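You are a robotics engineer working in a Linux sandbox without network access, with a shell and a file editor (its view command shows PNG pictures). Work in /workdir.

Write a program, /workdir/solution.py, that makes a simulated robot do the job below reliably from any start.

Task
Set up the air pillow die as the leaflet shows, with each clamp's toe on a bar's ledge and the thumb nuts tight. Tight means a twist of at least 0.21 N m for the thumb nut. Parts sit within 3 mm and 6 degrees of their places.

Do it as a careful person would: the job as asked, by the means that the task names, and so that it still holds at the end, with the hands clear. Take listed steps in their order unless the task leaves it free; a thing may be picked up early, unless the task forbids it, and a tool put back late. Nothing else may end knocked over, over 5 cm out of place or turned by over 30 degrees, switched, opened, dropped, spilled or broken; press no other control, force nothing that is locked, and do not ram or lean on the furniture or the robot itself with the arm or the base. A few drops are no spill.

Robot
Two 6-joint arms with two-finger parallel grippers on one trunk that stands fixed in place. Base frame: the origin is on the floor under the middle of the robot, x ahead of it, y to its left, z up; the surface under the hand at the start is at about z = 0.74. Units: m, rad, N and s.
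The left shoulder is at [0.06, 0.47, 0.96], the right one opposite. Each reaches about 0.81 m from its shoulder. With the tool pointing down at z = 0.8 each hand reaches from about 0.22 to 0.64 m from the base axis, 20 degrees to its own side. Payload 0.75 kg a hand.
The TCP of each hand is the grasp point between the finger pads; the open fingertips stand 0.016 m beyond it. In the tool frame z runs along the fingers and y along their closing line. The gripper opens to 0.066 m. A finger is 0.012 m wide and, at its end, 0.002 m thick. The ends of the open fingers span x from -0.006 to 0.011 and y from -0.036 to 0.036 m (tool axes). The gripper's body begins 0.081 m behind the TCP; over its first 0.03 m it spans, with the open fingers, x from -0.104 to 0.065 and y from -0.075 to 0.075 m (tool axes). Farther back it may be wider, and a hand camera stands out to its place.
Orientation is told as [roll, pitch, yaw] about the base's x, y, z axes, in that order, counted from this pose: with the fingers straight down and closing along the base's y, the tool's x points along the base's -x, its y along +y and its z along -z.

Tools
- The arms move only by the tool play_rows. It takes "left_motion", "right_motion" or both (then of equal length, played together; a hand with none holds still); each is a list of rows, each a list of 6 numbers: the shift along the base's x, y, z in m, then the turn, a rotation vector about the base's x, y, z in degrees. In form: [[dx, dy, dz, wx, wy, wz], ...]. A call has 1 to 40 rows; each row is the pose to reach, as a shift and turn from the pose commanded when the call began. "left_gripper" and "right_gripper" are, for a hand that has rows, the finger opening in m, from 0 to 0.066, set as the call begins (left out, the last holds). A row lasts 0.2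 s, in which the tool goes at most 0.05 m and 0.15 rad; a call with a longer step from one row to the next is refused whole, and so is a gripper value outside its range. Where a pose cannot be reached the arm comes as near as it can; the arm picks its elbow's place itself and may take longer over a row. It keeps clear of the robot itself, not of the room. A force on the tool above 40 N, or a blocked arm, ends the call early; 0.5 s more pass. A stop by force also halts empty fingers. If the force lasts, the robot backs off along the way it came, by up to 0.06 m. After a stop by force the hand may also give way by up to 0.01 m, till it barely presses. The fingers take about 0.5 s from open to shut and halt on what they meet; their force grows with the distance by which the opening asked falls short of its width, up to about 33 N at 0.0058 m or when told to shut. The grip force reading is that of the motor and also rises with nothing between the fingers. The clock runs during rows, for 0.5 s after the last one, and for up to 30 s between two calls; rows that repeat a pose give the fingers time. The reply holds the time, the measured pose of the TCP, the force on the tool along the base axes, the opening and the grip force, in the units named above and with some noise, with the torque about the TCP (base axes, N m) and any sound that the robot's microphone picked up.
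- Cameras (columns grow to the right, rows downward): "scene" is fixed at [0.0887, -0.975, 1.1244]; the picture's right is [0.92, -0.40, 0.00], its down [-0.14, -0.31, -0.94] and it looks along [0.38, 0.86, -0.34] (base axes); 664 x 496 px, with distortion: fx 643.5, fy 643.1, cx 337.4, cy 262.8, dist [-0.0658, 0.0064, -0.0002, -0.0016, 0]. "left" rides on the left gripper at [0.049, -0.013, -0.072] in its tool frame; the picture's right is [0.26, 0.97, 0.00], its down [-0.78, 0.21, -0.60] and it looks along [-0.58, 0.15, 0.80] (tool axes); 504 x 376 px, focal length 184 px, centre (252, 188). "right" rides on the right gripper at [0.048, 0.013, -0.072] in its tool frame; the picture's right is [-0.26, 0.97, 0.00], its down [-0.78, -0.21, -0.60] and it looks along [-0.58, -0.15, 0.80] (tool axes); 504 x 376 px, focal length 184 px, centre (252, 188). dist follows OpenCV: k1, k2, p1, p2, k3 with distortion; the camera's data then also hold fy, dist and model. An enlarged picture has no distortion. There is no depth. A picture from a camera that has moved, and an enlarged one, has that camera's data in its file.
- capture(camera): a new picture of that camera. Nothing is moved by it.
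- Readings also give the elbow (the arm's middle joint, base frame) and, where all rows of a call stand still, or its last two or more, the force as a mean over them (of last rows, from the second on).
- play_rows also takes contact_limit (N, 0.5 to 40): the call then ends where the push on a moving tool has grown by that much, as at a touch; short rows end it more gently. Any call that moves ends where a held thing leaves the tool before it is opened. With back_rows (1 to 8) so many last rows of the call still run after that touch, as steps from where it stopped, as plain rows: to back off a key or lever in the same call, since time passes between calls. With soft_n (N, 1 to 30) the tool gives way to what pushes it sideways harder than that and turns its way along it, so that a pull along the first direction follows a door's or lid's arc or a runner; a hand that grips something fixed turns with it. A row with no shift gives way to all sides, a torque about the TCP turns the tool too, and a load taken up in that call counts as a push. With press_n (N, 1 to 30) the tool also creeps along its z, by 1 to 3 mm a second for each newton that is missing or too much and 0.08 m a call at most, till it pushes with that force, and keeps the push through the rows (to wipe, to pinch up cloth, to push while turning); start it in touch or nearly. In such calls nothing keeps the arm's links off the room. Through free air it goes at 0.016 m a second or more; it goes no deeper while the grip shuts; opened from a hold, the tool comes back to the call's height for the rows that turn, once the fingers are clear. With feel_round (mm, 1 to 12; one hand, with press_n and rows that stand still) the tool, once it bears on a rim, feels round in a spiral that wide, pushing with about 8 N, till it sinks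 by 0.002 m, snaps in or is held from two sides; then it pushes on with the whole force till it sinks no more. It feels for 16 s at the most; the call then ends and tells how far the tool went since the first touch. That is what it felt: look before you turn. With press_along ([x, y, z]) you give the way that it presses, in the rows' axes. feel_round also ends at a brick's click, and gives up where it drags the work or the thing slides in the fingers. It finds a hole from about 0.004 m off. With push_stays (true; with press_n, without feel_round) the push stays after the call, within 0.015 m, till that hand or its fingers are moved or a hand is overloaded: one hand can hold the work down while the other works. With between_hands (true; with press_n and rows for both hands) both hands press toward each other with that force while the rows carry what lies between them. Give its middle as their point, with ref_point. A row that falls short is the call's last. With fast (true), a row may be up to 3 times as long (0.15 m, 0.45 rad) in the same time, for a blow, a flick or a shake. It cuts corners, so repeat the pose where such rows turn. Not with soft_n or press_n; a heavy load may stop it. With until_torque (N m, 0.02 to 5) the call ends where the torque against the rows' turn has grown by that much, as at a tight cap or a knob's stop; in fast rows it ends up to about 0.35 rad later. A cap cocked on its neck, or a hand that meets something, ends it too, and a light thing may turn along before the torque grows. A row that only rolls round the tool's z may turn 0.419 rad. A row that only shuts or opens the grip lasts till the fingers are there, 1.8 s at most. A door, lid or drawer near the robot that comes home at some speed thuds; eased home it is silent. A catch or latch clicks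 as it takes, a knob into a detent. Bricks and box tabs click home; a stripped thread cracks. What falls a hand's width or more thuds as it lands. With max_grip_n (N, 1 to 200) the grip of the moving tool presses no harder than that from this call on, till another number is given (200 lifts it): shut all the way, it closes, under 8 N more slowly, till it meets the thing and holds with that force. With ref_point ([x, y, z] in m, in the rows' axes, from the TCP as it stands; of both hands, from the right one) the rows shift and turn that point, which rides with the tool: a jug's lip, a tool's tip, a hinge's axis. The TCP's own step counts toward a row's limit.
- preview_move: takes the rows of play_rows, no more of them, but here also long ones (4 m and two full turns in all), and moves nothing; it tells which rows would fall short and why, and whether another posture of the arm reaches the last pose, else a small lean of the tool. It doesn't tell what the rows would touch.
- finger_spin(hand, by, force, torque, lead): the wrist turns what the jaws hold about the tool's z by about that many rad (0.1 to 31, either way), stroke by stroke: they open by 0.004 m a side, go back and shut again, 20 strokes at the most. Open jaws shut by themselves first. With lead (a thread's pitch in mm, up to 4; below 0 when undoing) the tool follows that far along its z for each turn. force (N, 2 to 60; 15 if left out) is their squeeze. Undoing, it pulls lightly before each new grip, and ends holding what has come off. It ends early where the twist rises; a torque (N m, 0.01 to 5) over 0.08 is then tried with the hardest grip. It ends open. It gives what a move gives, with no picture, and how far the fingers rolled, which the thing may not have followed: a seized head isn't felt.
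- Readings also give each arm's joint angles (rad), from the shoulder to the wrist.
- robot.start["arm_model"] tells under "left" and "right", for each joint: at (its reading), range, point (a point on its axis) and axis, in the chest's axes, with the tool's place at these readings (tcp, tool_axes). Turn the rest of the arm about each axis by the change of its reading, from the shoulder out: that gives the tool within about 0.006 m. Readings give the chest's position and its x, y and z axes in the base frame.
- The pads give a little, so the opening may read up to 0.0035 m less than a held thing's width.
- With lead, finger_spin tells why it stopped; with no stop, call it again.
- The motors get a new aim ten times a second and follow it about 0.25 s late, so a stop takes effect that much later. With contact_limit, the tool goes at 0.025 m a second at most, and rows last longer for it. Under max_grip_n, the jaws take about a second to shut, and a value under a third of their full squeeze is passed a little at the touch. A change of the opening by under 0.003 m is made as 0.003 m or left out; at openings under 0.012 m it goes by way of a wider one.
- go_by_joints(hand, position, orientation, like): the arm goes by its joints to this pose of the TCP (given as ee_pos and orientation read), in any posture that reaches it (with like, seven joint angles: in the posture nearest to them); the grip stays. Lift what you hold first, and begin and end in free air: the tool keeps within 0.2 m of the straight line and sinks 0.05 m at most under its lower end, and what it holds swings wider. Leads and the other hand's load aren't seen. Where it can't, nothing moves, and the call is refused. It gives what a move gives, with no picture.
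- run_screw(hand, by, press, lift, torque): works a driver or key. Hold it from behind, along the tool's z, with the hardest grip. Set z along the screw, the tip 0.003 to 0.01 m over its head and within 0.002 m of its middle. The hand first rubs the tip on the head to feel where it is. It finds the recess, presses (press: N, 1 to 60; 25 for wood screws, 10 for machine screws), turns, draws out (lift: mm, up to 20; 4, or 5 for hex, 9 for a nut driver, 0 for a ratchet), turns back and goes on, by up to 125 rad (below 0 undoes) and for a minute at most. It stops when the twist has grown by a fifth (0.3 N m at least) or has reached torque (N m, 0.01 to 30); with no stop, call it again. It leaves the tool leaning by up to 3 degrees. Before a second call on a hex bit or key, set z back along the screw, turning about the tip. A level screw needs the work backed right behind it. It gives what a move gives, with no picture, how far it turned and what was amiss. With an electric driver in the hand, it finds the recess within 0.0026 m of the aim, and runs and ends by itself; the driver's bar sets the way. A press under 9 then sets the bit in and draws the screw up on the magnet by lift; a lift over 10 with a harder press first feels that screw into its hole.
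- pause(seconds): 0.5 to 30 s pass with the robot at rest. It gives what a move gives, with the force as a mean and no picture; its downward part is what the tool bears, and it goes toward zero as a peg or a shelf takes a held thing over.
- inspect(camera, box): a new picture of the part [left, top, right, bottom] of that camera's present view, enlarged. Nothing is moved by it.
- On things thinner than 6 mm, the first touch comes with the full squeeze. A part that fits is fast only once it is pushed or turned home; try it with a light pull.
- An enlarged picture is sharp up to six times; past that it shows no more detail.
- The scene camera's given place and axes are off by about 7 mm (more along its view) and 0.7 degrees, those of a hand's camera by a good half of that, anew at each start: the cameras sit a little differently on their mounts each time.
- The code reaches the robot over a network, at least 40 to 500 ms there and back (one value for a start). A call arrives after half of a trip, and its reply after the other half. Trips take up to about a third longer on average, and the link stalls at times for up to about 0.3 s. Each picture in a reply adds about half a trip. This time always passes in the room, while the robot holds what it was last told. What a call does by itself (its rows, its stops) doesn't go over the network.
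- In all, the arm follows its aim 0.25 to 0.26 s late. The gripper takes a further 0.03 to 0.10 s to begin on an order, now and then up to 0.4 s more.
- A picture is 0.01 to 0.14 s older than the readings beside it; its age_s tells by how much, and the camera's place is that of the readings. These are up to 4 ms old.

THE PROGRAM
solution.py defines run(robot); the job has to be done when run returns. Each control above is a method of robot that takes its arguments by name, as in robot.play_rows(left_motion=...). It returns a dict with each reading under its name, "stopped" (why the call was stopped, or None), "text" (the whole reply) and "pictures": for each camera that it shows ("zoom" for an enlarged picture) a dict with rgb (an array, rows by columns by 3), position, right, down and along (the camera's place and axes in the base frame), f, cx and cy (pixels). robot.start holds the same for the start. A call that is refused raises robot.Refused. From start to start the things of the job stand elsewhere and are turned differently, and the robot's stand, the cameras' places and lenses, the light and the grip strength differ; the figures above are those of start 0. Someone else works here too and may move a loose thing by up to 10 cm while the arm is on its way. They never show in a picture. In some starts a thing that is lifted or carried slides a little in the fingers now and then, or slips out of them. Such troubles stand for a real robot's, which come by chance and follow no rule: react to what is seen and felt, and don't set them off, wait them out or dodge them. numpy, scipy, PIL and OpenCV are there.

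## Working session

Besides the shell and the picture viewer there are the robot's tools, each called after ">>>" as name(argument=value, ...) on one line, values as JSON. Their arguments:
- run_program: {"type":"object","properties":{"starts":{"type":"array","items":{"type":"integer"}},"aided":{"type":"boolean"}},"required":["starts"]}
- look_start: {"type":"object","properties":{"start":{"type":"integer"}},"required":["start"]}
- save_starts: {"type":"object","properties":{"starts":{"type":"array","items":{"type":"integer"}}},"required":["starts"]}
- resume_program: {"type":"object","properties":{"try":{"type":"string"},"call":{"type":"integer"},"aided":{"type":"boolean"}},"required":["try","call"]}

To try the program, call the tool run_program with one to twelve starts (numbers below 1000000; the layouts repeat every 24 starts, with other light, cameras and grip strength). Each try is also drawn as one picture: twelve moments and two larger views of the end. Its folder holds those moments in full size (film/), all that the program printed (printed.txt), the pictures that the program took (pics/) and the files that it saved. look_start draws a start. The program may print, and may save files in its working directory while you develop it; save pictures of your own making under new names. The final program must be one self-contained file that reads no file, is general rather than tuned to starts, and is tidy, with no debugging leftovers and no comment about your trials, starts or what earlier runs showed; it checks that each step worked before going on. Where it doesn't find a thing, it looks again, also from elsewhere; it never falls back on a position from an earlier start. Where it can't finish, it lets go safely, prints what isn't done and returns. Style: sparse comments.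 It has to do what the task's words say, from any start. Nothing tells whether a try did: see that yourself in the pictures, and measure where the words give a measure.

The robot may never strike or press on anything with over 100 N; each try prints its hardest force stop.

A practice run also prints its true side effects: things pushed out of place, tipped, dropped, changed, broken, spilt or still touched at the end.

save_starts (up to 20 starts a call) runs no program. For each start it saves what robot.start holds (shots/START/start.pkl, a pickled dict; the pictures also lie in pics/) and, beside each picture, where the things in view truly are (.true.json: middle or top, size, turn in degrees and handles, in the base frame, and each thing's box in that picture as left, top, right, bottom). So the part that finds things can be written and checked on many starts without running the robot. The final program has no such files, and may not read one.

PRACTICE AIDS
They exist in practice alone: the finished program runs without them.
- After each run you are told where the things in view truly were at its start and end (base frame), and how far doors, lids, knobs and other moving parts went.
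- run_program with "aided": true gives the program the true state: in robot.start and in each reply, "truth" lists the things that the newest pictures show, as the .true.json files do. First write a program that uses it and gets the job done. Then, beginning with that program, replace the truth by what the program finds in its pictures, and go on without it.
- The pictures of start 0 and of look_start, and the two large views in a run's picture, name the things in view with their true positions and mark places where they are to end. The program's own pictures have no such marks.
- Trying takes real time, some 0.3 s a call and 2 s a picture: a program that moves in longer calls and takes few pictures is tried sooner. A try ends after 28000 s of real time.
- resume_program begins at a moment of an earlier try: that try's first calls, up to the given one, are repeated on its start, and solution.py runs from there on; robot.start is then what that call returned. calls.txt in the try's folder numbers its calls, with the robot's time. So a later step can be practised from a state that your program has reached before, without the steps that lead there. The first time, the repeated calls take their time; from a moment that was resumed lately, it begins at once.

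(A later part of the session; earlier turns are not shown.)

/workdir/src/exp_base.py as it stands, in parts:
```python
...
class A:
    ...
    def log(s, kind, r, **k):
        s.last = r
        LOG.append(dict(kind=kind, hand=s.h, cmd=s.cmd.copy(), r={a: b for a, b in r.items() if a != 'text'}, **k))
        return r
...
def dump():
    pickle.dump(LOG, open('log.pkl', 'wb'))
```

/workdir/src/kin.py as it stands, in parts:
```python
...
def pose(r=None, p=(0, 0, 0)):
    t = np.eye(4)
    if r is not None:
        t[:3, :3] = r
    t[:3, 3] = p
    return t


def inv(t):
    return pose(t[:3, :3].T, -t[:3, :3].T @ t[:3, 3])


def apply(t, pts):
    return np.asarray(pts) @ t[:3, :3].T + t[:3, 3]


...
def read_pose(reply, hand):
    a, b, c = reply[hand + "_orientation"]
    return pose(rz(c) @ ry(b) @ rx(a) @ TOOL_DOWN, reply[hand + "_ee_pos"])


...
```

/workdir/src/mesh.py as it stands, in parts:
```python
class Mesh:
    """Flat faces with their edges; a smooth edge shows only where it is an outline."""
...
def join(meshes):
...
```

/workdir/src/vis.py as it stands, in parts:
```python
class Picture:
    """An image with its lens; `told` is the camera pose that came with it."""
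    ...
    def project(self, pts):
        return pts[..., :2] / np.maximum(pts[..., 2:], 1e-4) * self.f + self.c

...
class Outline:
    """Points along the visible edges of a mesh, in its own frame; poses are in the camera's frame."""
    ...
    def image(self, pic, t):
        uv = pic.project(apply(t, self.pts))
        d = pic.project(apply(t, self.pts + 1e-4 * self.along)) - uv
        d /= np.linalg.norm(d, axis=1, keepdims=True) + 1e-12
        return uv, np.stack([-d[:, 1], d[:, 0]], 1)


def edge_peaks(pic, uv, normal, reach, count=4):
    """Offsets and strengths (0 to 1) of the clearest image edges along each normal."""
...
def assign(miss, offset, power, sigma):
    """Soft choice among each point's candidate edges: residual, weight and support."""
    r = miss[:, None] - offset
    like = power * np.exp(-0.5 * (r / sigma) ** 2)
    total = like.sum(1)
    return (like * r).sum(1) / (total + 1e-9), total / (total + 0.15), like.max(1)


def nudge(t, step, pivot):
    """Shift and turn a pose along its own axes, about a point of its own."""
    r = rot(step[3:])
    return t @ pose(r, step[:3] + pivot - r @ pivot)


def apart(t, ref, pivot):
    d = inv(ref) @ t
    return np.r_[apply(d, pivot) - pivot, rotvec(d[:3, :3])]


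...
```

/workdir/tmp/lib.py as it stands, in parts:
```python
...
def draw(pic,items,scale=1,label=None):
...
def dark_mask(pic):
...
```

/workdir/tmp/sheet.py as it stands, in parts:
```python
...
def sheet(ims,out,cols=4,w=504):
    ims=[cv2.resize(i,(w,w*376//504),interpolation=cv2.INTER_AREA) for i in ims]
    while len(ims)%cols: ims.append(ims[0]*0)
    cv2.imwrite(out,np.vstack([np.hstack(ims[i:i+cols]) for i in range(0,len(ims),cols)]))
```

View /workdir/start0/pics/000_scene.png

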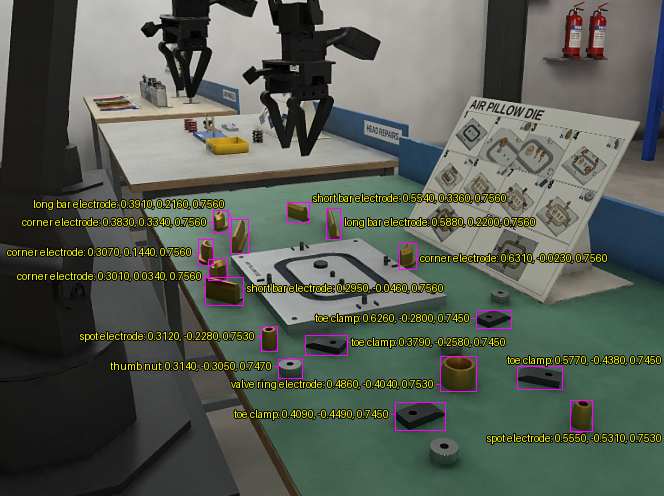

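```bash
cd /workdir; cat src/e2.py; cat tmp/sheet.py; ls runs/007_start0 runs/007_start0/pics | head -40; python -c "
import pickle
s=pickle.load(open('shots/0/start.pkl','rb'))
print(s.keys())
print(s['arm_model'])
print(s['text'][:3000])
"; cat shots/0/pics/000_scene.true.json | head -c 3000
```

```text
def zoom(a, tag, p, X, size):
    u = proj(p, X); d = np.dot(np.array(X) - p['position'], p['along'])
    h = max(32, size / d * p['f'])
    box = [max(0, u[0] - h * 4 / 3), max(0, u[1] - h), min(504, u[0] + h * 4 / 3), min(376, u[1] + h)]
    if box[2] - box[0] > 20 and box[3] - box[1] > 20: return a.pic(tag, box)
def run(robot):
    try: run2(robot)
    finally: dump()
def reach(a,T):
    az=math.atan2(T[1,3]-a.c.shoulder[1],T[0,3]-.06)
    while a.c.stretch(T)>.595: T=pose(rot(np.array([math.sin(az),-math.cos(az),0])*.02)@T[:3,:3],T[:3,3])
    return T
def run2(robot):
    L, R = A(robot, 'left'), A(robot, 'right')
    L.go(tool([.3, .4, 1.0], 0)); R.go(tool([.3, -.4, 1.0], 0))
    parts = [(L,'corner',[.383,.334,.756],.045),(L,'long',[.588,.22,.756],.075),(L,'short',[.554,.336,.756],.05),
             (R,'clamp',[.409,-.449,.745],.04),(R,'ring',[.486,-.404,.753],.04),(R,'spot',[.312,-.228,.753],.03),(R,'nut',[.314,-.305,.747],.03)]
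    for a, n, X, sz in parts:
        az = math.atan2(X[1] - a.c.shoulder[1], X[0] - .06)
        for k, (y, off) in enumerate(((-2.4, .03), (-1.2, 0), (0, .03), (1.2, 0.0), (2.4, .015))):
            T = reach(a,tool(np.array(X) + [0, 0, .05] + rz(az + y) @ [off, 0, 0], az + y))
            if k == 0: a.go(pose(None,[0,0,.05]) @ T)
            a.move(T); a.pause(1)
            p = a.pic(n); zoom(a, n, p, X, sz)
        a.move(pose(None,[0,0,.08]) @ a.cmd)
        if n == 'short': L.go(tool([.3, .4, 1.0], 0))
    C = np.array([.47, -.055, .756])
    feats = dict(sn=[-.103, 0, .01], sr=[0, -.133, .01], sl=[0, .133, .01], sf=[.103, 0, .01], boss=[0, .04, 0], pins=[0, -.03, 0], g=[-.05, -.08, 0])
    for a, views in ((R, [('sn', 0.5), ('sn', 2.3), ('sn', -1.2), ('sr', .5), ('sr', 2.3), ('sr', -1.4), ('pins', 0), ('pins', 2), ('g', 1), ('g', -1.5)]), (L, [('boss', 0), ('boss', -2), ('sl', -.5), ('sl', 1.5)])):
        for k, (n, y) in enumerate(views):
            X = C + feats[n]
            T = reach(a,tool(X + [0, 0, .055] + rz(y) @ [0.01, 0, 0], y))
            if k == 0: a.go(pose(None,[0,0,.05]) @ T)
            a.move(pose(None,[0,0,.03]) @ a.cmd); a.move(reach(a,pose(None,[0,0,.03]) @ tool((T[:3,3]+a.cmd[:3,3])/2, -.7*-a.c.side))); a.move(pose(None,[0,0,.03]) @ T);a.move(T); a.pause(1)
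            p = a.pic('plate'); zoom(a, 'plate', p, X, .035)
            a.pic('plate', [126, 40, 378, 228])
        # fingers
        a.move(pose(None,[0,0,.03]) @ a.cmd); a.move(tool([.42, -.06 if a is R else 0.02, .85], -.7*-a.c.side)); a.move(tool([.42, -.06 if a is R else 0.02, .82], 0.))
        for g in (.066, .05, .035, .02, .01, 0):
            a.move(a.cmd, hold=3, grip=g); a.pic('finger'); a.pic('finger', [168, 100, 336, 226])
        a.move(a.cmd, hold=3, grip=.066)
        a.move(pose(None,[0,0,.1]) @ a.cmd)
        a.go(tool([.3, -.4 * a.c.side, 1.0], 0))
    for y in (0, -.42, -.42 + 1.57, -.42-1.57):
        R.go(tool([.42, -.3, .92], y + .42*(y==0)*0))
        p = R.pic('grip', cam='scene')
        u = proj(p, [.42, -.3, .98])
        R.pic('grip', [u[0] - 140, u[1] - 105, u[0] + 140, u[1] + 105], cam='scene')
        u = proj(p, [.42, -.3, .93])
        R.pic('grip', [u[0] - 60, u[1] - 45, u[0] + 60, u[1] + 45], cam='scene')
    dump()
import sys,pickle,cv2,numpy as np
def sheet(ims,out,cols=4,w=504):
    ims=[cv2.resize(i,(w,w*376//504),interpolation=cv2.INTER_AREA) for i in ims]
    while len(ims)%cols: ims.append(ims[0]*0)
    cv2.imwrite(out,np.vstack([np.hstack(ims[i:i+cols]) for i in range(0,len(ims),cols)]))
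runs/007_start0:
calls.txt
film
film.png
log.pkl
pics
printed.txt
solution.py

runs/007_start0/pics:
000_left.json
000_left.png
000_right.json
000_right.png
000_scene.json
000_scene.png
007_left.json
007_left.png
008_zoom.json
008_zoom.png
012_left.json
012_left.png
013_zoom.json
013_zoom.png
017_left.json
017_left.png
018_zoom.json
018_zoom.png
022_left.json
022_left.png
023_zoom.json
023_zoom.png
027_left.json
027_left.png
028_zoom.json
028_zoom.png
034_left.json
034_left.png
035_zoom.json
035_zoom.png
dict_keys(['stopped', 'text', 'time_s', 'left_ee_pos', 'left_orientation', 'left_force', 'left_wrist_torque', 'left_opening', 'left_finger_force', 'left_joint angles', 'left_elbow', 'right_ee_pos', 'right_orientation', 'right_force', 'right_wrist_torque', 'right_opening', 'right_finger_force', 'right_joint angles', 'right_elbow', 'chest position', 'chest axes', 'pictures', 'arm_model'])
{'left': {'at': [1.07024, 0.37717, 0.0, 1.06483, 0.00035, 1.71688, 1.06535], 'range': [[-3.05433, 3.05433], [-1.81514, 1.22173], [0.0, 0.0], [0.03491, 3.10669], [-3.05433, 3.05433], [-1.8326, 2.19911], [-3.05433, 3.05433]], 'point': [[0.06, 0.47, -0.048], [0.06, 0.47, 0.0], [0.06, 0.47, 0.0], [0.1396, 0.3245, 0.257], [0.2348, 0.1505, 0.2827], [0.2824, 0.0635, 0.2955], [0.2815, 0.065, 0.1908]], 'axis': [[0.0, 0.0, -1.0], [0.8773, 0.4799, 0.0], [0.0, 0.0, 0.0], [0.8773, 0.4799, 0.0], [-0.4759, 0.87, -0.1284], [0.8773, 0.4799, -0.0004], [0.0087, -0.015, 0.9999]], 'slides': [False, False, False, False, False, False, False], 'tcp': [0.2807, 0.0665, 0.0958], 'tool_axes': [[-1.0, 0.0041, 0.0079], [0.0042, 0.9999, 0.0149], [-0.0079, 0.015, -0.9999]]}, 'right': {'at': [0.75067, 0.28815, 0.0, 1.39818, 0.00035, 1.47306, 0.7463], 'range': [[-3.05433, 3.05433], [-1.81514, 1.22173], [0.0, 0.0], [0.03491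, 3.10669], [-3.05433, 3.05433], [-1.8326, 2.19911], [-3.05433, 3.05433]], 'point': [[0.06, -0.47, -0.0481], [0.06, -0.47, 0.0], [0.06, -0.47, 0.0], [0.1641, -0.3729, 0.2707], [0.3094, -0.2374, 0.2476], [0.382, -0.1696, 0.2361], [0.3806, -0.1709, 0.1314]], 'axis': [[0.0, 0.0, 1.0], [-0.6821, 0.7313, 0.0], [0.0, 0.0, 0.0], [-0.6821, 0.7313, 0.0], [0.7264, 0.6775, -0.1154], [-0.6821, 0.7313, 0.0003], [-0.0133, -0.012, -0.9998]], 'slides': [False, False, False, False, False, False, False], 'tcp': [0.3794, -0.172, 0.0364], 'tool_axes': [[-0.9999, -0.0034, 0.0125], [-0.0036, 0.9999, -0.012], [-0.0125, -0.012, -0.9999]]}}
time_s: 0.0
left_ee_pos: [0.2806, 0.0664, 1.0556]
left_orientation: [0.016, 0.009, -0.003]
left_force: [-0.3, -0.4, 0.0]
left_wrist_torque: [-0.01, -0.03, 0.04]
left_opening: 0.066
left_finger_force: 0.1
left_joint angles: [1.07, 0.377, 0.0, 1.065, 0.0, 1.717, 1.065]
left_elbow: [0.1399, 0.324, 1.2171]
right_ee_pos: [0.3794, -0.172, 0.9963]
right_orientation: [-0.012, 0.012, 0.004]
right_force: [0.0, -0.6, 0.0]
right_wrist_torque: [0.0, -0.04, 0.01]
right_opening: 0.066
right_finger_force: 0.0
right_joint angles: [0.75, 0.288, 0.0, 1.398, 0.0, 1.473, 0.747]
right_elbow: [0.1639, -0.373, 1.2309]
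chest position: [-0.0, -0.0, 0.9599]
chest axes: [[1.0, -0.0002, 0.0], [0.0002, 1.0, 0.0], [0.0, 0.0, 1.0]]
{"time_s": 0.0, "things": [{"name": "corner electrode", "centre": [0.307, 0.144, 0.756], "size": [0.042, 0.042, 0.032], "yaw": 130.0, "tilt": 0, "foot_top_z": [0.74, 0.772], "box": [198, 239, 213, 265]}, {"name": "corner electrode", "centre": [0.301, 0.034, 0.756], "size": [0.042, 0.042, 0.032], "yaw": 100.0, "tilt": 0, "foot_top_z": [0.74, 0.772], "box": [208, 259, 227, 280]}, {"name": "corner electrode", "centre": [0.631, -0.023, 0.756], "size": [0.042, 0.042, 0.032], "yaw": -91.0, "tilt": 0, "foot_top_z": [0.74, 0.772], "box": [399, 243, 416, 269]}, {"name": "corner electrode", "centre": [0.383, 0.334, 0.756], "size": [0.042, 0.042, 0.032], "yaw": -70.0, "tilt": 0, "foot_top_z": [0.74, 0.772], "box": [213, 210, 228, 232]}, {"name": "long bar electrode", "centre": [0.391, 0.216, 0.756], "size": [0.118, 0.018, 0.032], "yaw": -111.0, "tilt": 0, "foot_top_z": [0.74, 0.772], "box": [231, 219, 248, 253]}, {"name": "toe clamp", "centre": [0.626, -0.28, 0.745], "size": [0.024, 0.048, 0.01], "yaw": 104.0, "tilt": 0, "foot_top_z": [0.74, 0.75], "box": [476, 310, 511, 328]}, {"name": "short bar electrode", "centre": [0.554, 0.336, 0.756], "size": [0.058, 0.018, 0.032], "yaw": -72.0, "tilt": 0, "foot_top_z": [0.74, 0.772], "box": [287, 202, 309, 222]}, {"name": "toe clamp", "centre": [0.577, -0.438, 0.745], "size": [0.024, 0.048, 0.01], "yaw": -138.0, "tilt": 0, "foot_top_z": [0.74, 0.75], "box": [517, 366, 562, 389]}, {"name": "long bar electrode", "centre": [0.588, 0.22, 0.756], "size": [0.118, 0.018, 0.032], "yaw": -108.0, "tilt": 0, "foot_top_z": [0.74, 0.772], "box": [326, 208, 340, 239]}, {"name": "toe clamp", "centre": [0.409, -0.449, 0.745], "size": [0.024, 0.048, 0.01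], "yaw": 99.0, "tilt": 0, "foot_top_z": [0.74, 0.75], "box": [395, 402, 445, 430]}, {"name": "short bar electrode", "centre": [0.295, -0.046, 0.756], "size": [0.058, 0.018, 0.032], "yaw": -53.0, "tilt": 0, "foot_top_z": [0.74, 0.772], "box": [205, 277, 243, 305]}, {"name": "toe clamp", "centre": [0.379, -0.258, 0.745], "size": [0.024, 0.048, 0.01], "yaw": -139.0, "tilt": 0, "foot_top_z": [0.74, 0.75], "box": [305, 335, 347, 355]}, {"name": "valve ring electrode", "centre": [0.486, -0.404, 0.753], "size": [0.04, 0.04, 0.026], "yaw": 170.0, "tilt": 0, "foot_top_z": [0.74, 0.766], "box": [440, 356, 476, 391]}, {"name": "spot electrode", "centre": [0.312, -0.228, 0.753], "size": [0.02, 0.02, 0.026], "yaw": 162.0, "tilt": 0, "foot_top_z": [0.74, 0.766], "box": [261, 326, 277, 351]}, {"name": "spot electrode", "centre": [0.555, -0.531, 0.753], "size": [0.02, 0.02, 0.026], "yaw": -26.0, "tilt": 0, "foot_top_z": [0.74, 0.766], "box": [570, 400, 592, 431]}, {"name": "thumb nut", "centre": [0.314, -0.305, 0.747], "size": [0.028, 0.028, 0.014], "yaw": 72.0, "tilt": 0, "foot_top_z": [0.74, 0.754], "box": [278, 359, 302, 378]}]}
```

```bash
cd /workdir; cat > tmp/t.py <<'E'
exec(open('/workdir/tmp/lib.py').read())
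L=pickle.load(open('runs/007_start0/log.pkl','rb'))
F=[l for l in L if l['kind']=='pic' and l['tag']=='finger']
ims=[]
for l in F:
    h=l['hand']; 
    if h=='right':
        im=l['pic']['rgb'][:,:,::-1].astype(np.float32)
        im=(255*(im/255)**0.55).astype('u1').copy()
        cv2.putText(im,str(l['r'][h+'_opening']),(5,20),0,.6,(0,255,255),2)
        ims.append(im)
sheet(ims,'tmp/a.png',4)
G=[l for l in L if l['kind']=='pic' and l['tag']=='grip' and l['box'] is not None]
sheet([(255*(l['pic']['rgb'][:,:,::-1]/255)**0.55).astype('u1') for l in G],'tmp/b.png',4)
E
python tmp/t.py
```

```text
(no output)
```

View /workdir/tmp/a.png

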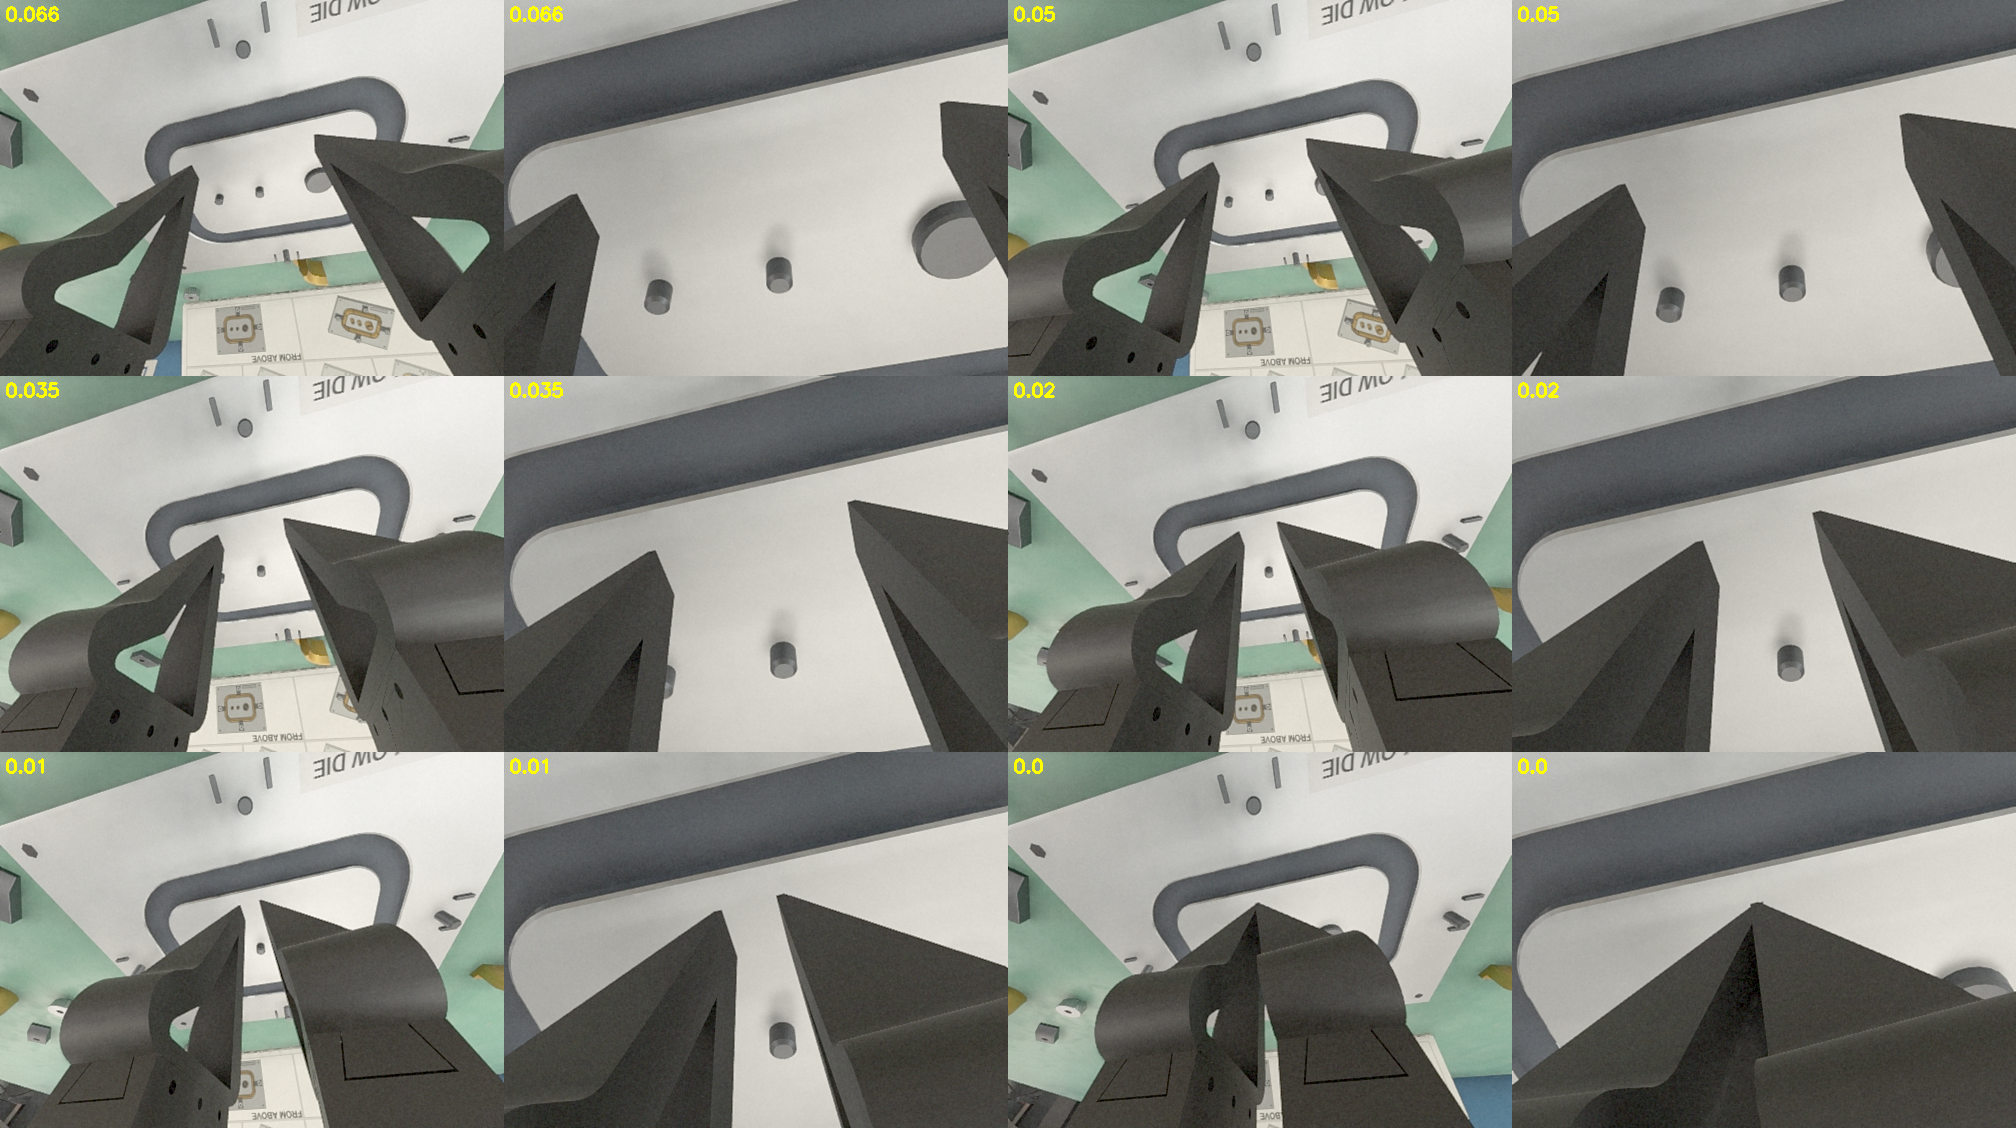

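View /workdir/tmp/b.png

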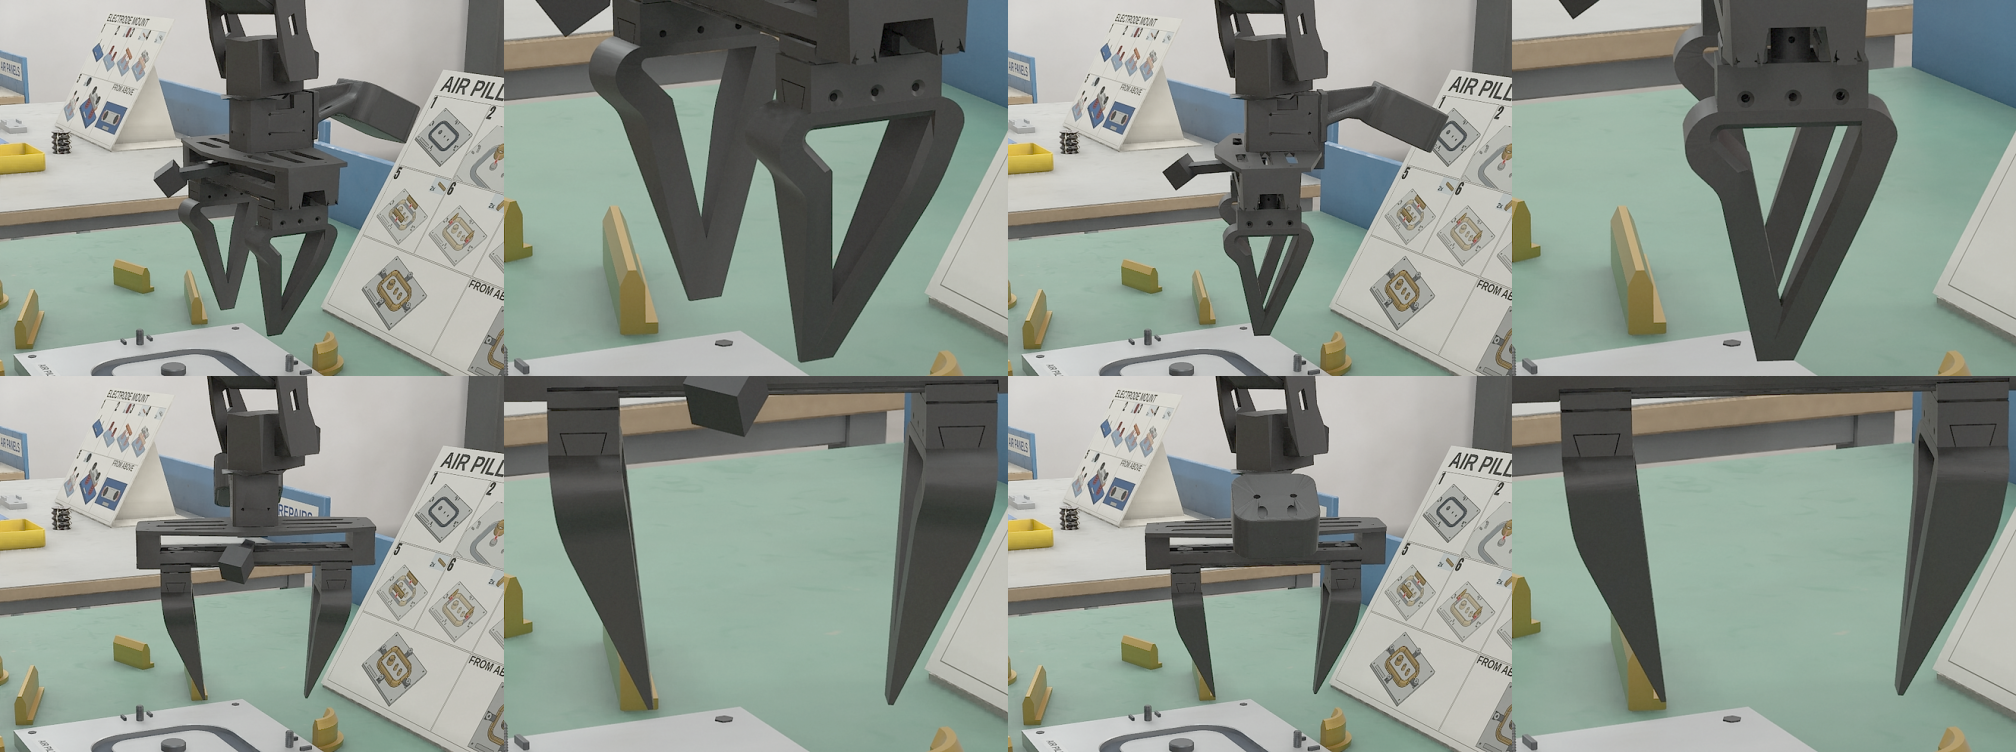

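```bash
cd /workdir; cat tmp/ba.py; cat > tmp/t.py <<'E'
exec(open('/workdir/tmp/lib.py').read())
CAMR=pose(Rotation.from_matrix(np.array([[-0.2565,-0.7755,-0.5770],[0.9665,-0.2057,-0.1535],[0,-0.597,0.802]])).as_matrix(),(0.0485,0.0127,-0.072))
acc={'left':[], 'right':[]}
for s in range(40):
    st=pickle.load(open(f'shots/{s}/start.pkl','rb'))
    for h in acc:
        p=Picture(st['pictures'][h])
        acc[h].append(dark_mask(p))
        if s<3: print(s,h,p.f,(inv(read_pose(st,h))@p.told)[:3].ravel()*100)
a=np.mean(acc['right'],0); b=np.mean(acc['left'],0)[:,::-1]
cv2.imwrite('tmp/a.png',cv2.resize((np.hstack([a,b])*255).astype('u1'),None,fx=2,fy=2))
E
python tmp/t.py
```

```text
def bundle(fn,p,keys,pics,ts,reaches,psig=3.,extra=(),spread=[.02]*3+[.1]*3,verbose=True,others=None,fnp=False):
    p=dict(p); ts=list(ts)
    for r in reaches:
        p0=dict(p)
        m=fn(p); dv=[]
        for k in keys:
            q=dict(p); q[k]+=.01; dv.append((fn(q).verts-m.verts)/.01)
        dv=np.array(dv)
        sets=[]
        for i,(pic,t) in enumerate(zip(pics,ts)):
            o=Outline(pic,m,t,others[i] if others else (),gap=4)
            uv,n=o.image(pic,t)
            z=np.median(apply(t,o.pts)[:,2])
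            rr=max(2,r*1e-3*pic.f/z)
            e=m.edges[o.edge]
            sets.append((o,uv,n,*edge_peaks(pic,uv,n,rr),rr,dv[:,e[:,0]]*(1-o.frac)+dv[:,e[:,1]]*o.frac))
        x=np.zeros(len(keys))
        for s in (.5,.5,.4,.4,.3,.3,.25,.25):
            H=np.eye(len(keys))/psig**2; g=x/psig**2; blocks=[]; sc=[]
            for pic,t,(o,uv,n,off,pw,rr,d) in zip(pics,ts,sets):
                sg=max(.7,s*rr)
                pts=o.pts+np.tensordot(x,d,1); cam=apply(t,pts)
                res,w,like=assign(((pic.project(cam)-uv)*n).sum(1),off,pw,sg)
                z=cam[:,2:]; gg=np.c_[n,-(n*cam[:,:2]).sum(1,keepdims=True)/z]*pic.f/z@t[:3,:3]
                J=np.c_[gg,np.cross(pts-m.centre,gg)]; S=(d*gg).sum(2).T
                w=w*o.weight/(2.5*sg**2)
                A=J.T@(J*w[:,None])+np.diag(1/np.array(spread)**2); B=J.T@(S*w[:,None]); b=J.T@(w*res)
                Ai=np.linalg.inv(A)
                H=H+S.T@(S*w[:,None])-B.T@Ai@B; g=g+S.T@(w*res)-B.T@Ai@b
                blocks.append((Ai,B,b)); sc.append((like*o.weight).sum()/o.weight.sum())
            dx=-np.linalg.solve(H,g); x+=dx
            ts=[nudge(t,-Ai@(b+B@dx),m.centre) for t,(Ai,B,b) in zip(ts,blocks)]
        for k,v in zip(keys,x): p[k]+=v
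        if verbose: print(r,'%.3f'%np.mean(sc),' '.join('%s=%.2f'%(k,p[k]) for k in keys))
    print('sd',' '.join('%s=%.2f'%(k,v) for k,v in zip(keys,np.sqrt(np.diag(np.linalg.inv(H))))))
    return p,ts,sc
0 left 183.8 [ 25.45 -77.58 -57.73   4.85  96.71  20.51  15.07  -1.24   0.15 -59.67  80.25  -7.18]
0 right 183.8 [-25.67 -77.61 -57.6    4.89  96.65 -20.56 -15.37   1.23   0.09 -59.61  80.29  -7.24]
1 left 183.8 [ 25.66 -77.48 -57.78   4.81  96.65  20.54  15.37  -1.33  -0.04 -59.79  80.16  -7.15]
1 right 183.8 [-25.64 -77.52 -57.74   4.81  96.66 -20.53 -15.36   1.37   0.05 -59.75  80.19  -7.22]
2 left 183.8 [ 25.49 -77.62 -57.67   4.85  96.7   20.46  15.21  -1.23  -0.01 -59.64  80.27  -7.15]
2 right 183.8 [-25.68 -77.62 -57.58   4.95  96.65 -20.56 -15.38   1.24   0.1  -59.6   80.3   -7.23]
```

View /workdir/tmp/a.png

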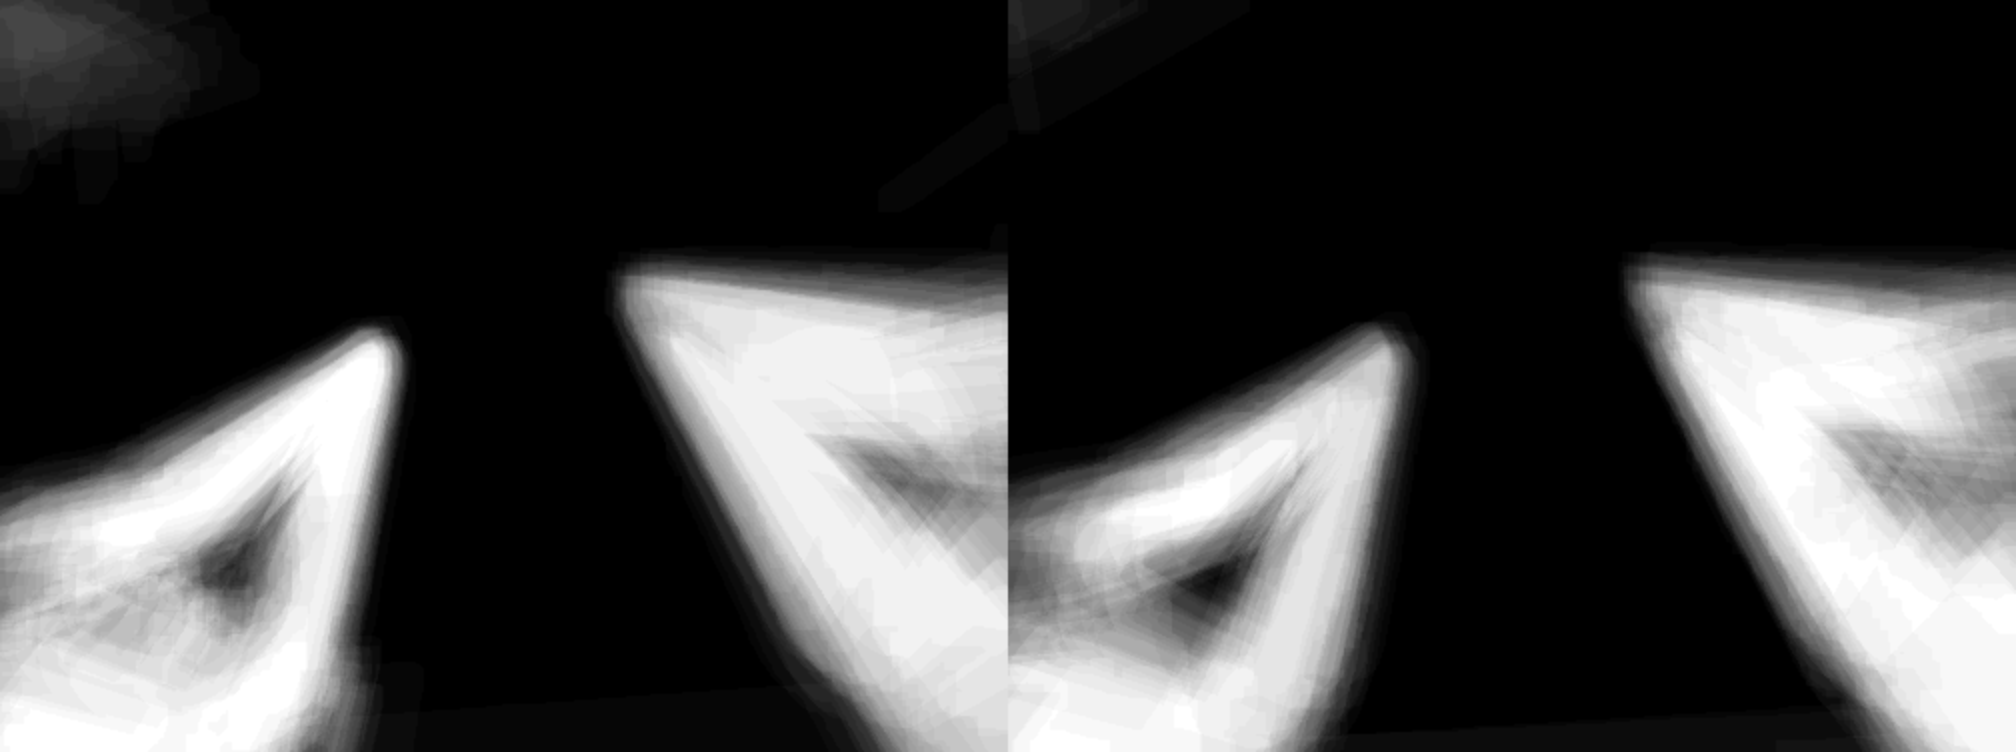

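```bash
cd /workdir; cat > tmp/fing.py <<'E'
exec(open('/workdir/tmp/lib.py').read()); exec(open('/workdir/tmp/ba.py').read())
def camnom(side):
    R=np.array([[0.2565*side,-0.7755,-0.5770],[0.9665,0.2057*side,0.1535*side],[0,-0.597,0.802]])
    return pose(Rotation.from_matrix(R).as_matrix(),(0.0485,-0.0127*side,-0.072))
NOM={'left':camnom(1),'right':camnom(-1)}
def loft(levels):
    v=[];f=[];sharp={}
    for z,x0,x1,y0,y1 in levels: v+=[(x0,y0,z),(x0,y1,z),(x1,y1,z),(x1,y0,z)]
    n=len(levels)
    for j in range(n-1):
        for i in range(4):
            a,b=4*j+i,4*j+(i+1)%4
            f.append((a,b,b+4,a+4))
            if j>0: sharp[a,a+4]=-1
            sharp[min(a,b)+4,max(a,b)+4]=-1
    f+=[(3,2,1,0),tuple(4*(n-1)+i for i in range(4))]
    return Mesh(np.array(v)/1000,f,sharp)
def fingers(p,o):
    h=o*500
    lv=[(p['zt'],p['x0'],p['x1'],h+p['y0'],h+p['y1']),(-22,p['x2'],p['x3'],h+p['y2'],h+p['y3']),(-33,-23,19,h+5.5,h+28),(-40,-25,26,h+6.3,h+29),(-48,-27,28,h+7.3,h+29),(-58,-24,24,h+8.3,h+29),(-80,-24,24,h+9,h+29)]
    return join([loft(lv),loft([(z,a,b,-d,-c) for z,a,b,c,d in lv])])
P=dict(zt=16,x0=-1.5,x1=9,y0=0,y1=1,x2=-18.5,x3=18.5,y2=4.4,y3=23.5)
E
cat > tmp/t.py <<'E'
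exec(open('/workdir/tmp/fing.py').read())
m=fingers(P,.066); print(((m.anchors-m.centre)*m.normals).sum(1)[:5], m.normals[:4])
L=pickle.load(open('runs/007_start0/log.pkl','rb'))
F=[l for l in L if l['kind']=='pic' and l['tag']=='finger']
ims=[]
for l in F[:12]:
    h=l['hand']; p=Picture(l['pic']); o=l['r'][h+'_opening']
    t=inv(NOM[h]); 
    t=inv(p.told)@read_pose(l['r'],h)
    ims.append(draw(p,[(fingers(P,o),t)]))
sheet(ims,'tmp/a.png',4)
E
python tmp/t.py
```

```text
[ 0.02  0.05  0.02 -0.04  0.02] [[-0.91  0.    0.41]
 [ 0.    0.86  0.51]
 [ 0.97  0.    0.24]
 [ 0.   -0.99 -0.12]]
```

View /workdir/tmp/a.png

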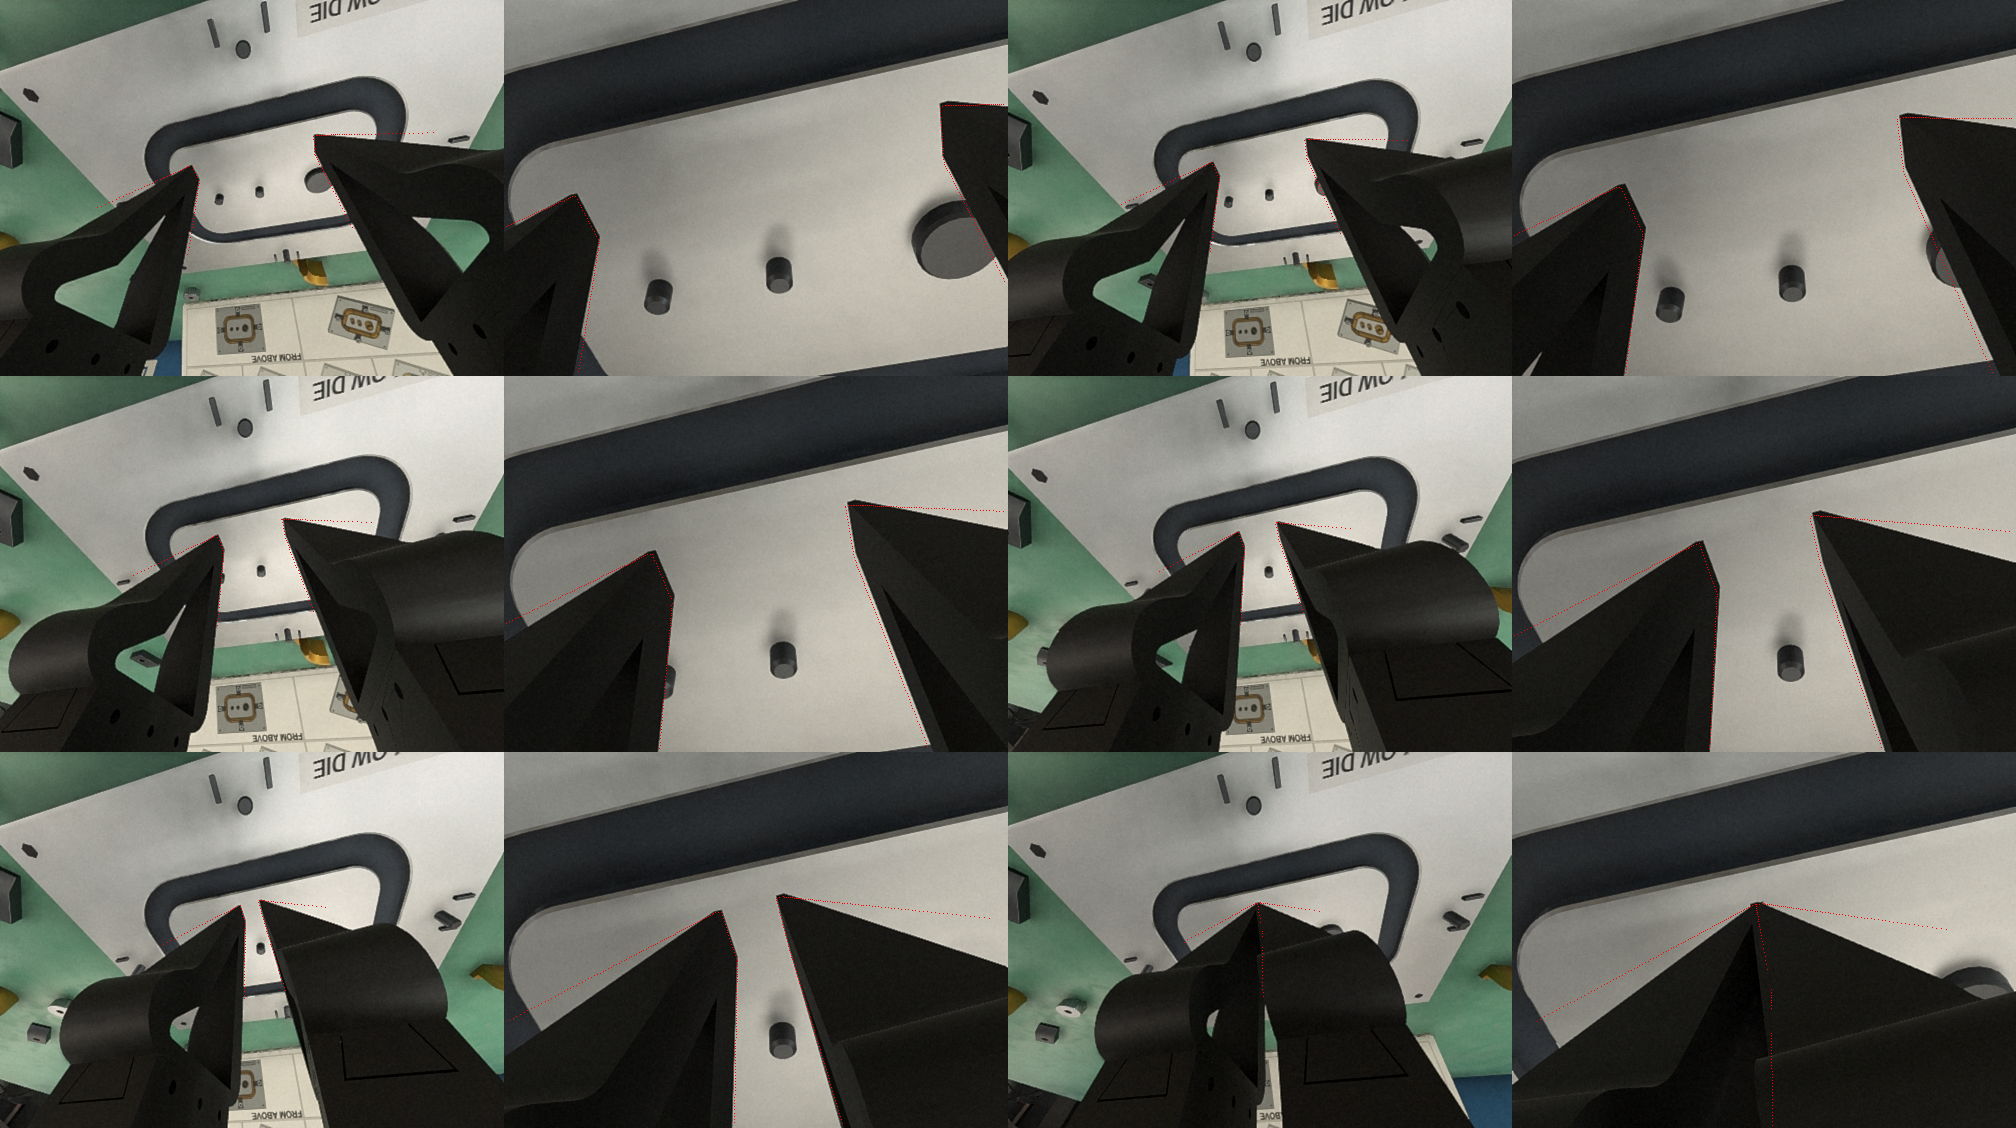

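```bash
cd /workdir; cat > tmp/t.py <<'E'
exec(open('/workdir/tmp/fing.py').read())
P.update(x3=16,y3=21)
groups=[]
L=pickle.load(open('runs/007_start0/log.pkl','rb'))
F=[l for l in L if l['kind']=='pic' and l['tag']=='finger']
for h in ('left','right'):
    groups.append([h,[(Picture(l['pic']),l['r'][h+'_opening']) for l in F if l['hand']==h and l['r'][h+'_opening']>.005],inv(NOM[h])])
for s in range(1,40):
    st=pickle.load(open(f'shots/{s}/start.pkl','rb'))
    for h in NOM: groups.append([h,[(Picture(st['pictures'][h]),.066)],inv(NOM[h])])
keys=list(P); p=dict(P)
spread=np.array([.0025]*3+[.005]*3)
for r in (6,4,3,2,1.5,1,1,.7,.7):
    sets=[]
    for h,pics,t in groups:
        ss=[]
        for pic,o_ in pics:
            m=fingers(p,o_); dv=[]
            for k in keys:
                q=dict(p); q[k]+=.01; dv.append((fingers(q,o_).verts-m.verts)/.01)
            dv=np.array(dv)
            o=Outline(pic,m,t,gap=4); uv,n=o.image(pic,t)
            rr=max(2,r*1e-3*pic.f/.09); e=m.edges[o.edge]
            ss.append((pic,o,uv,n,*edge_peaks(pic,uv,n,rr),rr,dv[:,e[:,0]]*(1-o.frac)+dv[:,e[:,1]]*o.frac))
        sets.append(ss)
    x=np.zeros(len(keys))
    for s in (.5,.5,.4,.4,.3,.3,.25,.25):
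        H=np.eye(len(keys))/3**2; g=x/9; blocks=[]; sc=[]
        for G,ss in zip(groups,sets):
            h,_,t=G; piv=NOM[h][:3,3]
            A=np.diag(1/spread**2); b=A@apart(t,inv(NOM[h]),piv); B=np.zeros((6,len(keys)))
            for pic,o,uv,n,off,pw,rr,d in ss:
                sg=max(.7,s*rr); pts=o.pts+np.tensordot(x,d,1); cam=apply(t,pts)
                res,w,like=assign(((pic.project(cam)-uv)*n).sum(1),off,pw,sg)
                z=cam[:,2:]; gg=np.c_[n,-(n*cam[:,:2]).sum(1,keepdims=True)/z]*pic.f/z@t[:3,:3]
                J=np.c_[gg,np.cross(pts-piv,gg)]; S=(d*gg).sum(2).T
                w=w*o.weight/(sg**2)
                A=A+J.T@(J*w[:,None]); B=B+J.T@(S*w[:,None]); b=b+J.T@(w*res); H=H+S.T@(S*w[:,None]); g=g+S.T@(w*res)
                sc.append((like*o.weight).sum()/o.weight.sum())
            Ai=np.linalg.inv(A); H=H-B.T@Ai@B; g=g-B.T@Ai@b; blocks.append((Ai,B,b))
        dx=-np.linalg.solve(H,g); x+=dx
        for G,(Ai,B,b) in zip(groups,blocks): G[2]=nudge(G[2],-Ai@(b+B@dx),NOM[G[0]][:3,3])
    for k,v in zip(keys,x): p[k]+=v
    print(r,'%.3f'%np.mean(sc),' '.join('%s=%.2f'%(k,p[k]) for k in keys))
print('sd',np.sqrt(np.diag(np.linalg.inv(H))))
E=np.array([apart(t,inv(NOM[h]),NOM[h][:3,3]) for h,_,t in groups])*1000
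print(E[:6]); print(E.mean(0),E.std(0)); print(np.array(sc))
pickle.dump((p,[(g[0],g[2]) for g in groups]),open('tmp/fing.pkl','wb'))
sheet([draw(pic,[(fingers(p,o),groups[1][2])]) for pic,o in groups[1][1]][:8]+[draw(g[1][0][0],[(fingers(p,.066),g[2])]) for g in groups[2:6]],'tmp/a.png',4)
E
python tmp/t.py
```

```text
6 0.858 zt=16.20 x0=-1.68 x1=7.65 y0=0.14 y1=3.17 x2=-16.56 x3=16.28 y2=4.68 y3=16.93
4 0.950 zt=16.03 x0=-1.71 x1=7.99 y0=0.04 y1=2.17 x2=-15.30 x3=15.98 y2=3.80 y3=17.95
3 0.950 zt=15.89 x0=-1.66 x1=8.15 y0=0.00 y1=1.87 x2=-15.13 x3=15.97 y2=3.72 y3=17.99
2 0.945 zt=15.84 x0=-1.64 x1=8.18 y0=-0.00 y1=1.79 x2=-15.05 x3=15.93 y2=3.67 y3=18.08
1.5 0.940 zt=15.83 x0=-1.65 x1=8.18 y0=0.00 y1=1.78 x2=-15.03 x3=15.91 y2=3.66 y3=18.15
1 0.937 zt=15.74 x0=-1.62 x1=8.22 y0=-0.02 y1=1.75 x2=-15.02 x3=15.86 y2=3.65 y3=18.27
1 0.937 zt=15.72 x0=-1.62 x1=8.22 y0=-0.02 y1=1.74 x2=-15.01 x3=15.86 y2=3.65 y3=18.25
0.7 0.936 zt=15.67 x0=-1.62 x1=8.26 y0=-0.04 y1=1.70 x2=-15.02 x3=15.83 y2=3.66 y3=18.36
0.7 0.935 zt=15.67 x0=-1.62 x1=8.26 y0=-0.04 y1=1.68 x2=-15.01 x3=15.83 y2=3.65 y3=18.37
sd [0.29 0.28 0.28 0.02 0.07 0.3  0.29 0.04 0.2 ]
[[ 4.2  -4.22  2.25  6.   -0.64  0.09]
 [-0.49  0.36  1.1  -2.07  7.02 -3.07]
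 [-0.27  2.43 -3.75  1.19 -1.19  0.54]
 [ 4.08  2.08 -8.15 -2.27 -0.51  2.27]
 [-1.44 -2.42 -0.51 -3.18  0.87  8.7 ]
 [-2.75 -5.72  1.03 -0.01  1.68  1.93]]
[ 0.   -0.06  0.   -0.13 -0.03  0.3 ] [3.37 2.34 3.77 2.55 2.57 3.03]
[0.97 0.96 0.96 0.97 0.97 0.98 0.95 0.98 0.86 0.93 0.87 0.95 0.9  0.96 0.9  0.97 0.92 0.98 0.92 0.98 0.95 0.93 0.89 0.89 0.86 0.98 0.96 0.91 0.97 0.88 0.95 0.93 0.95 0.91 0.9  0.87 0.94 0.95 0.95
 0.92 0.94 0.94 0.92 0.94 0.96 0.92 0.93 0.94 0.96 0.95 0.96 0.97 0.98 0.91 0.97 0.87 0.92 0.95 0.96 0.94 0.97 0.91 0.9  0.94 0.96 0.96 0.89 0.92 0.94 0.93 0.93 0.91 0.92 0.92 0.95 0.91 0.97 0.94
 0.94 0.91 0.92 0.92 0.95 0.9  0.93 0.94 0.93 0.93 0.89 0.94 0.9  0.95 0.94 0.98 0.97 0.95 0.96 0.96]
```

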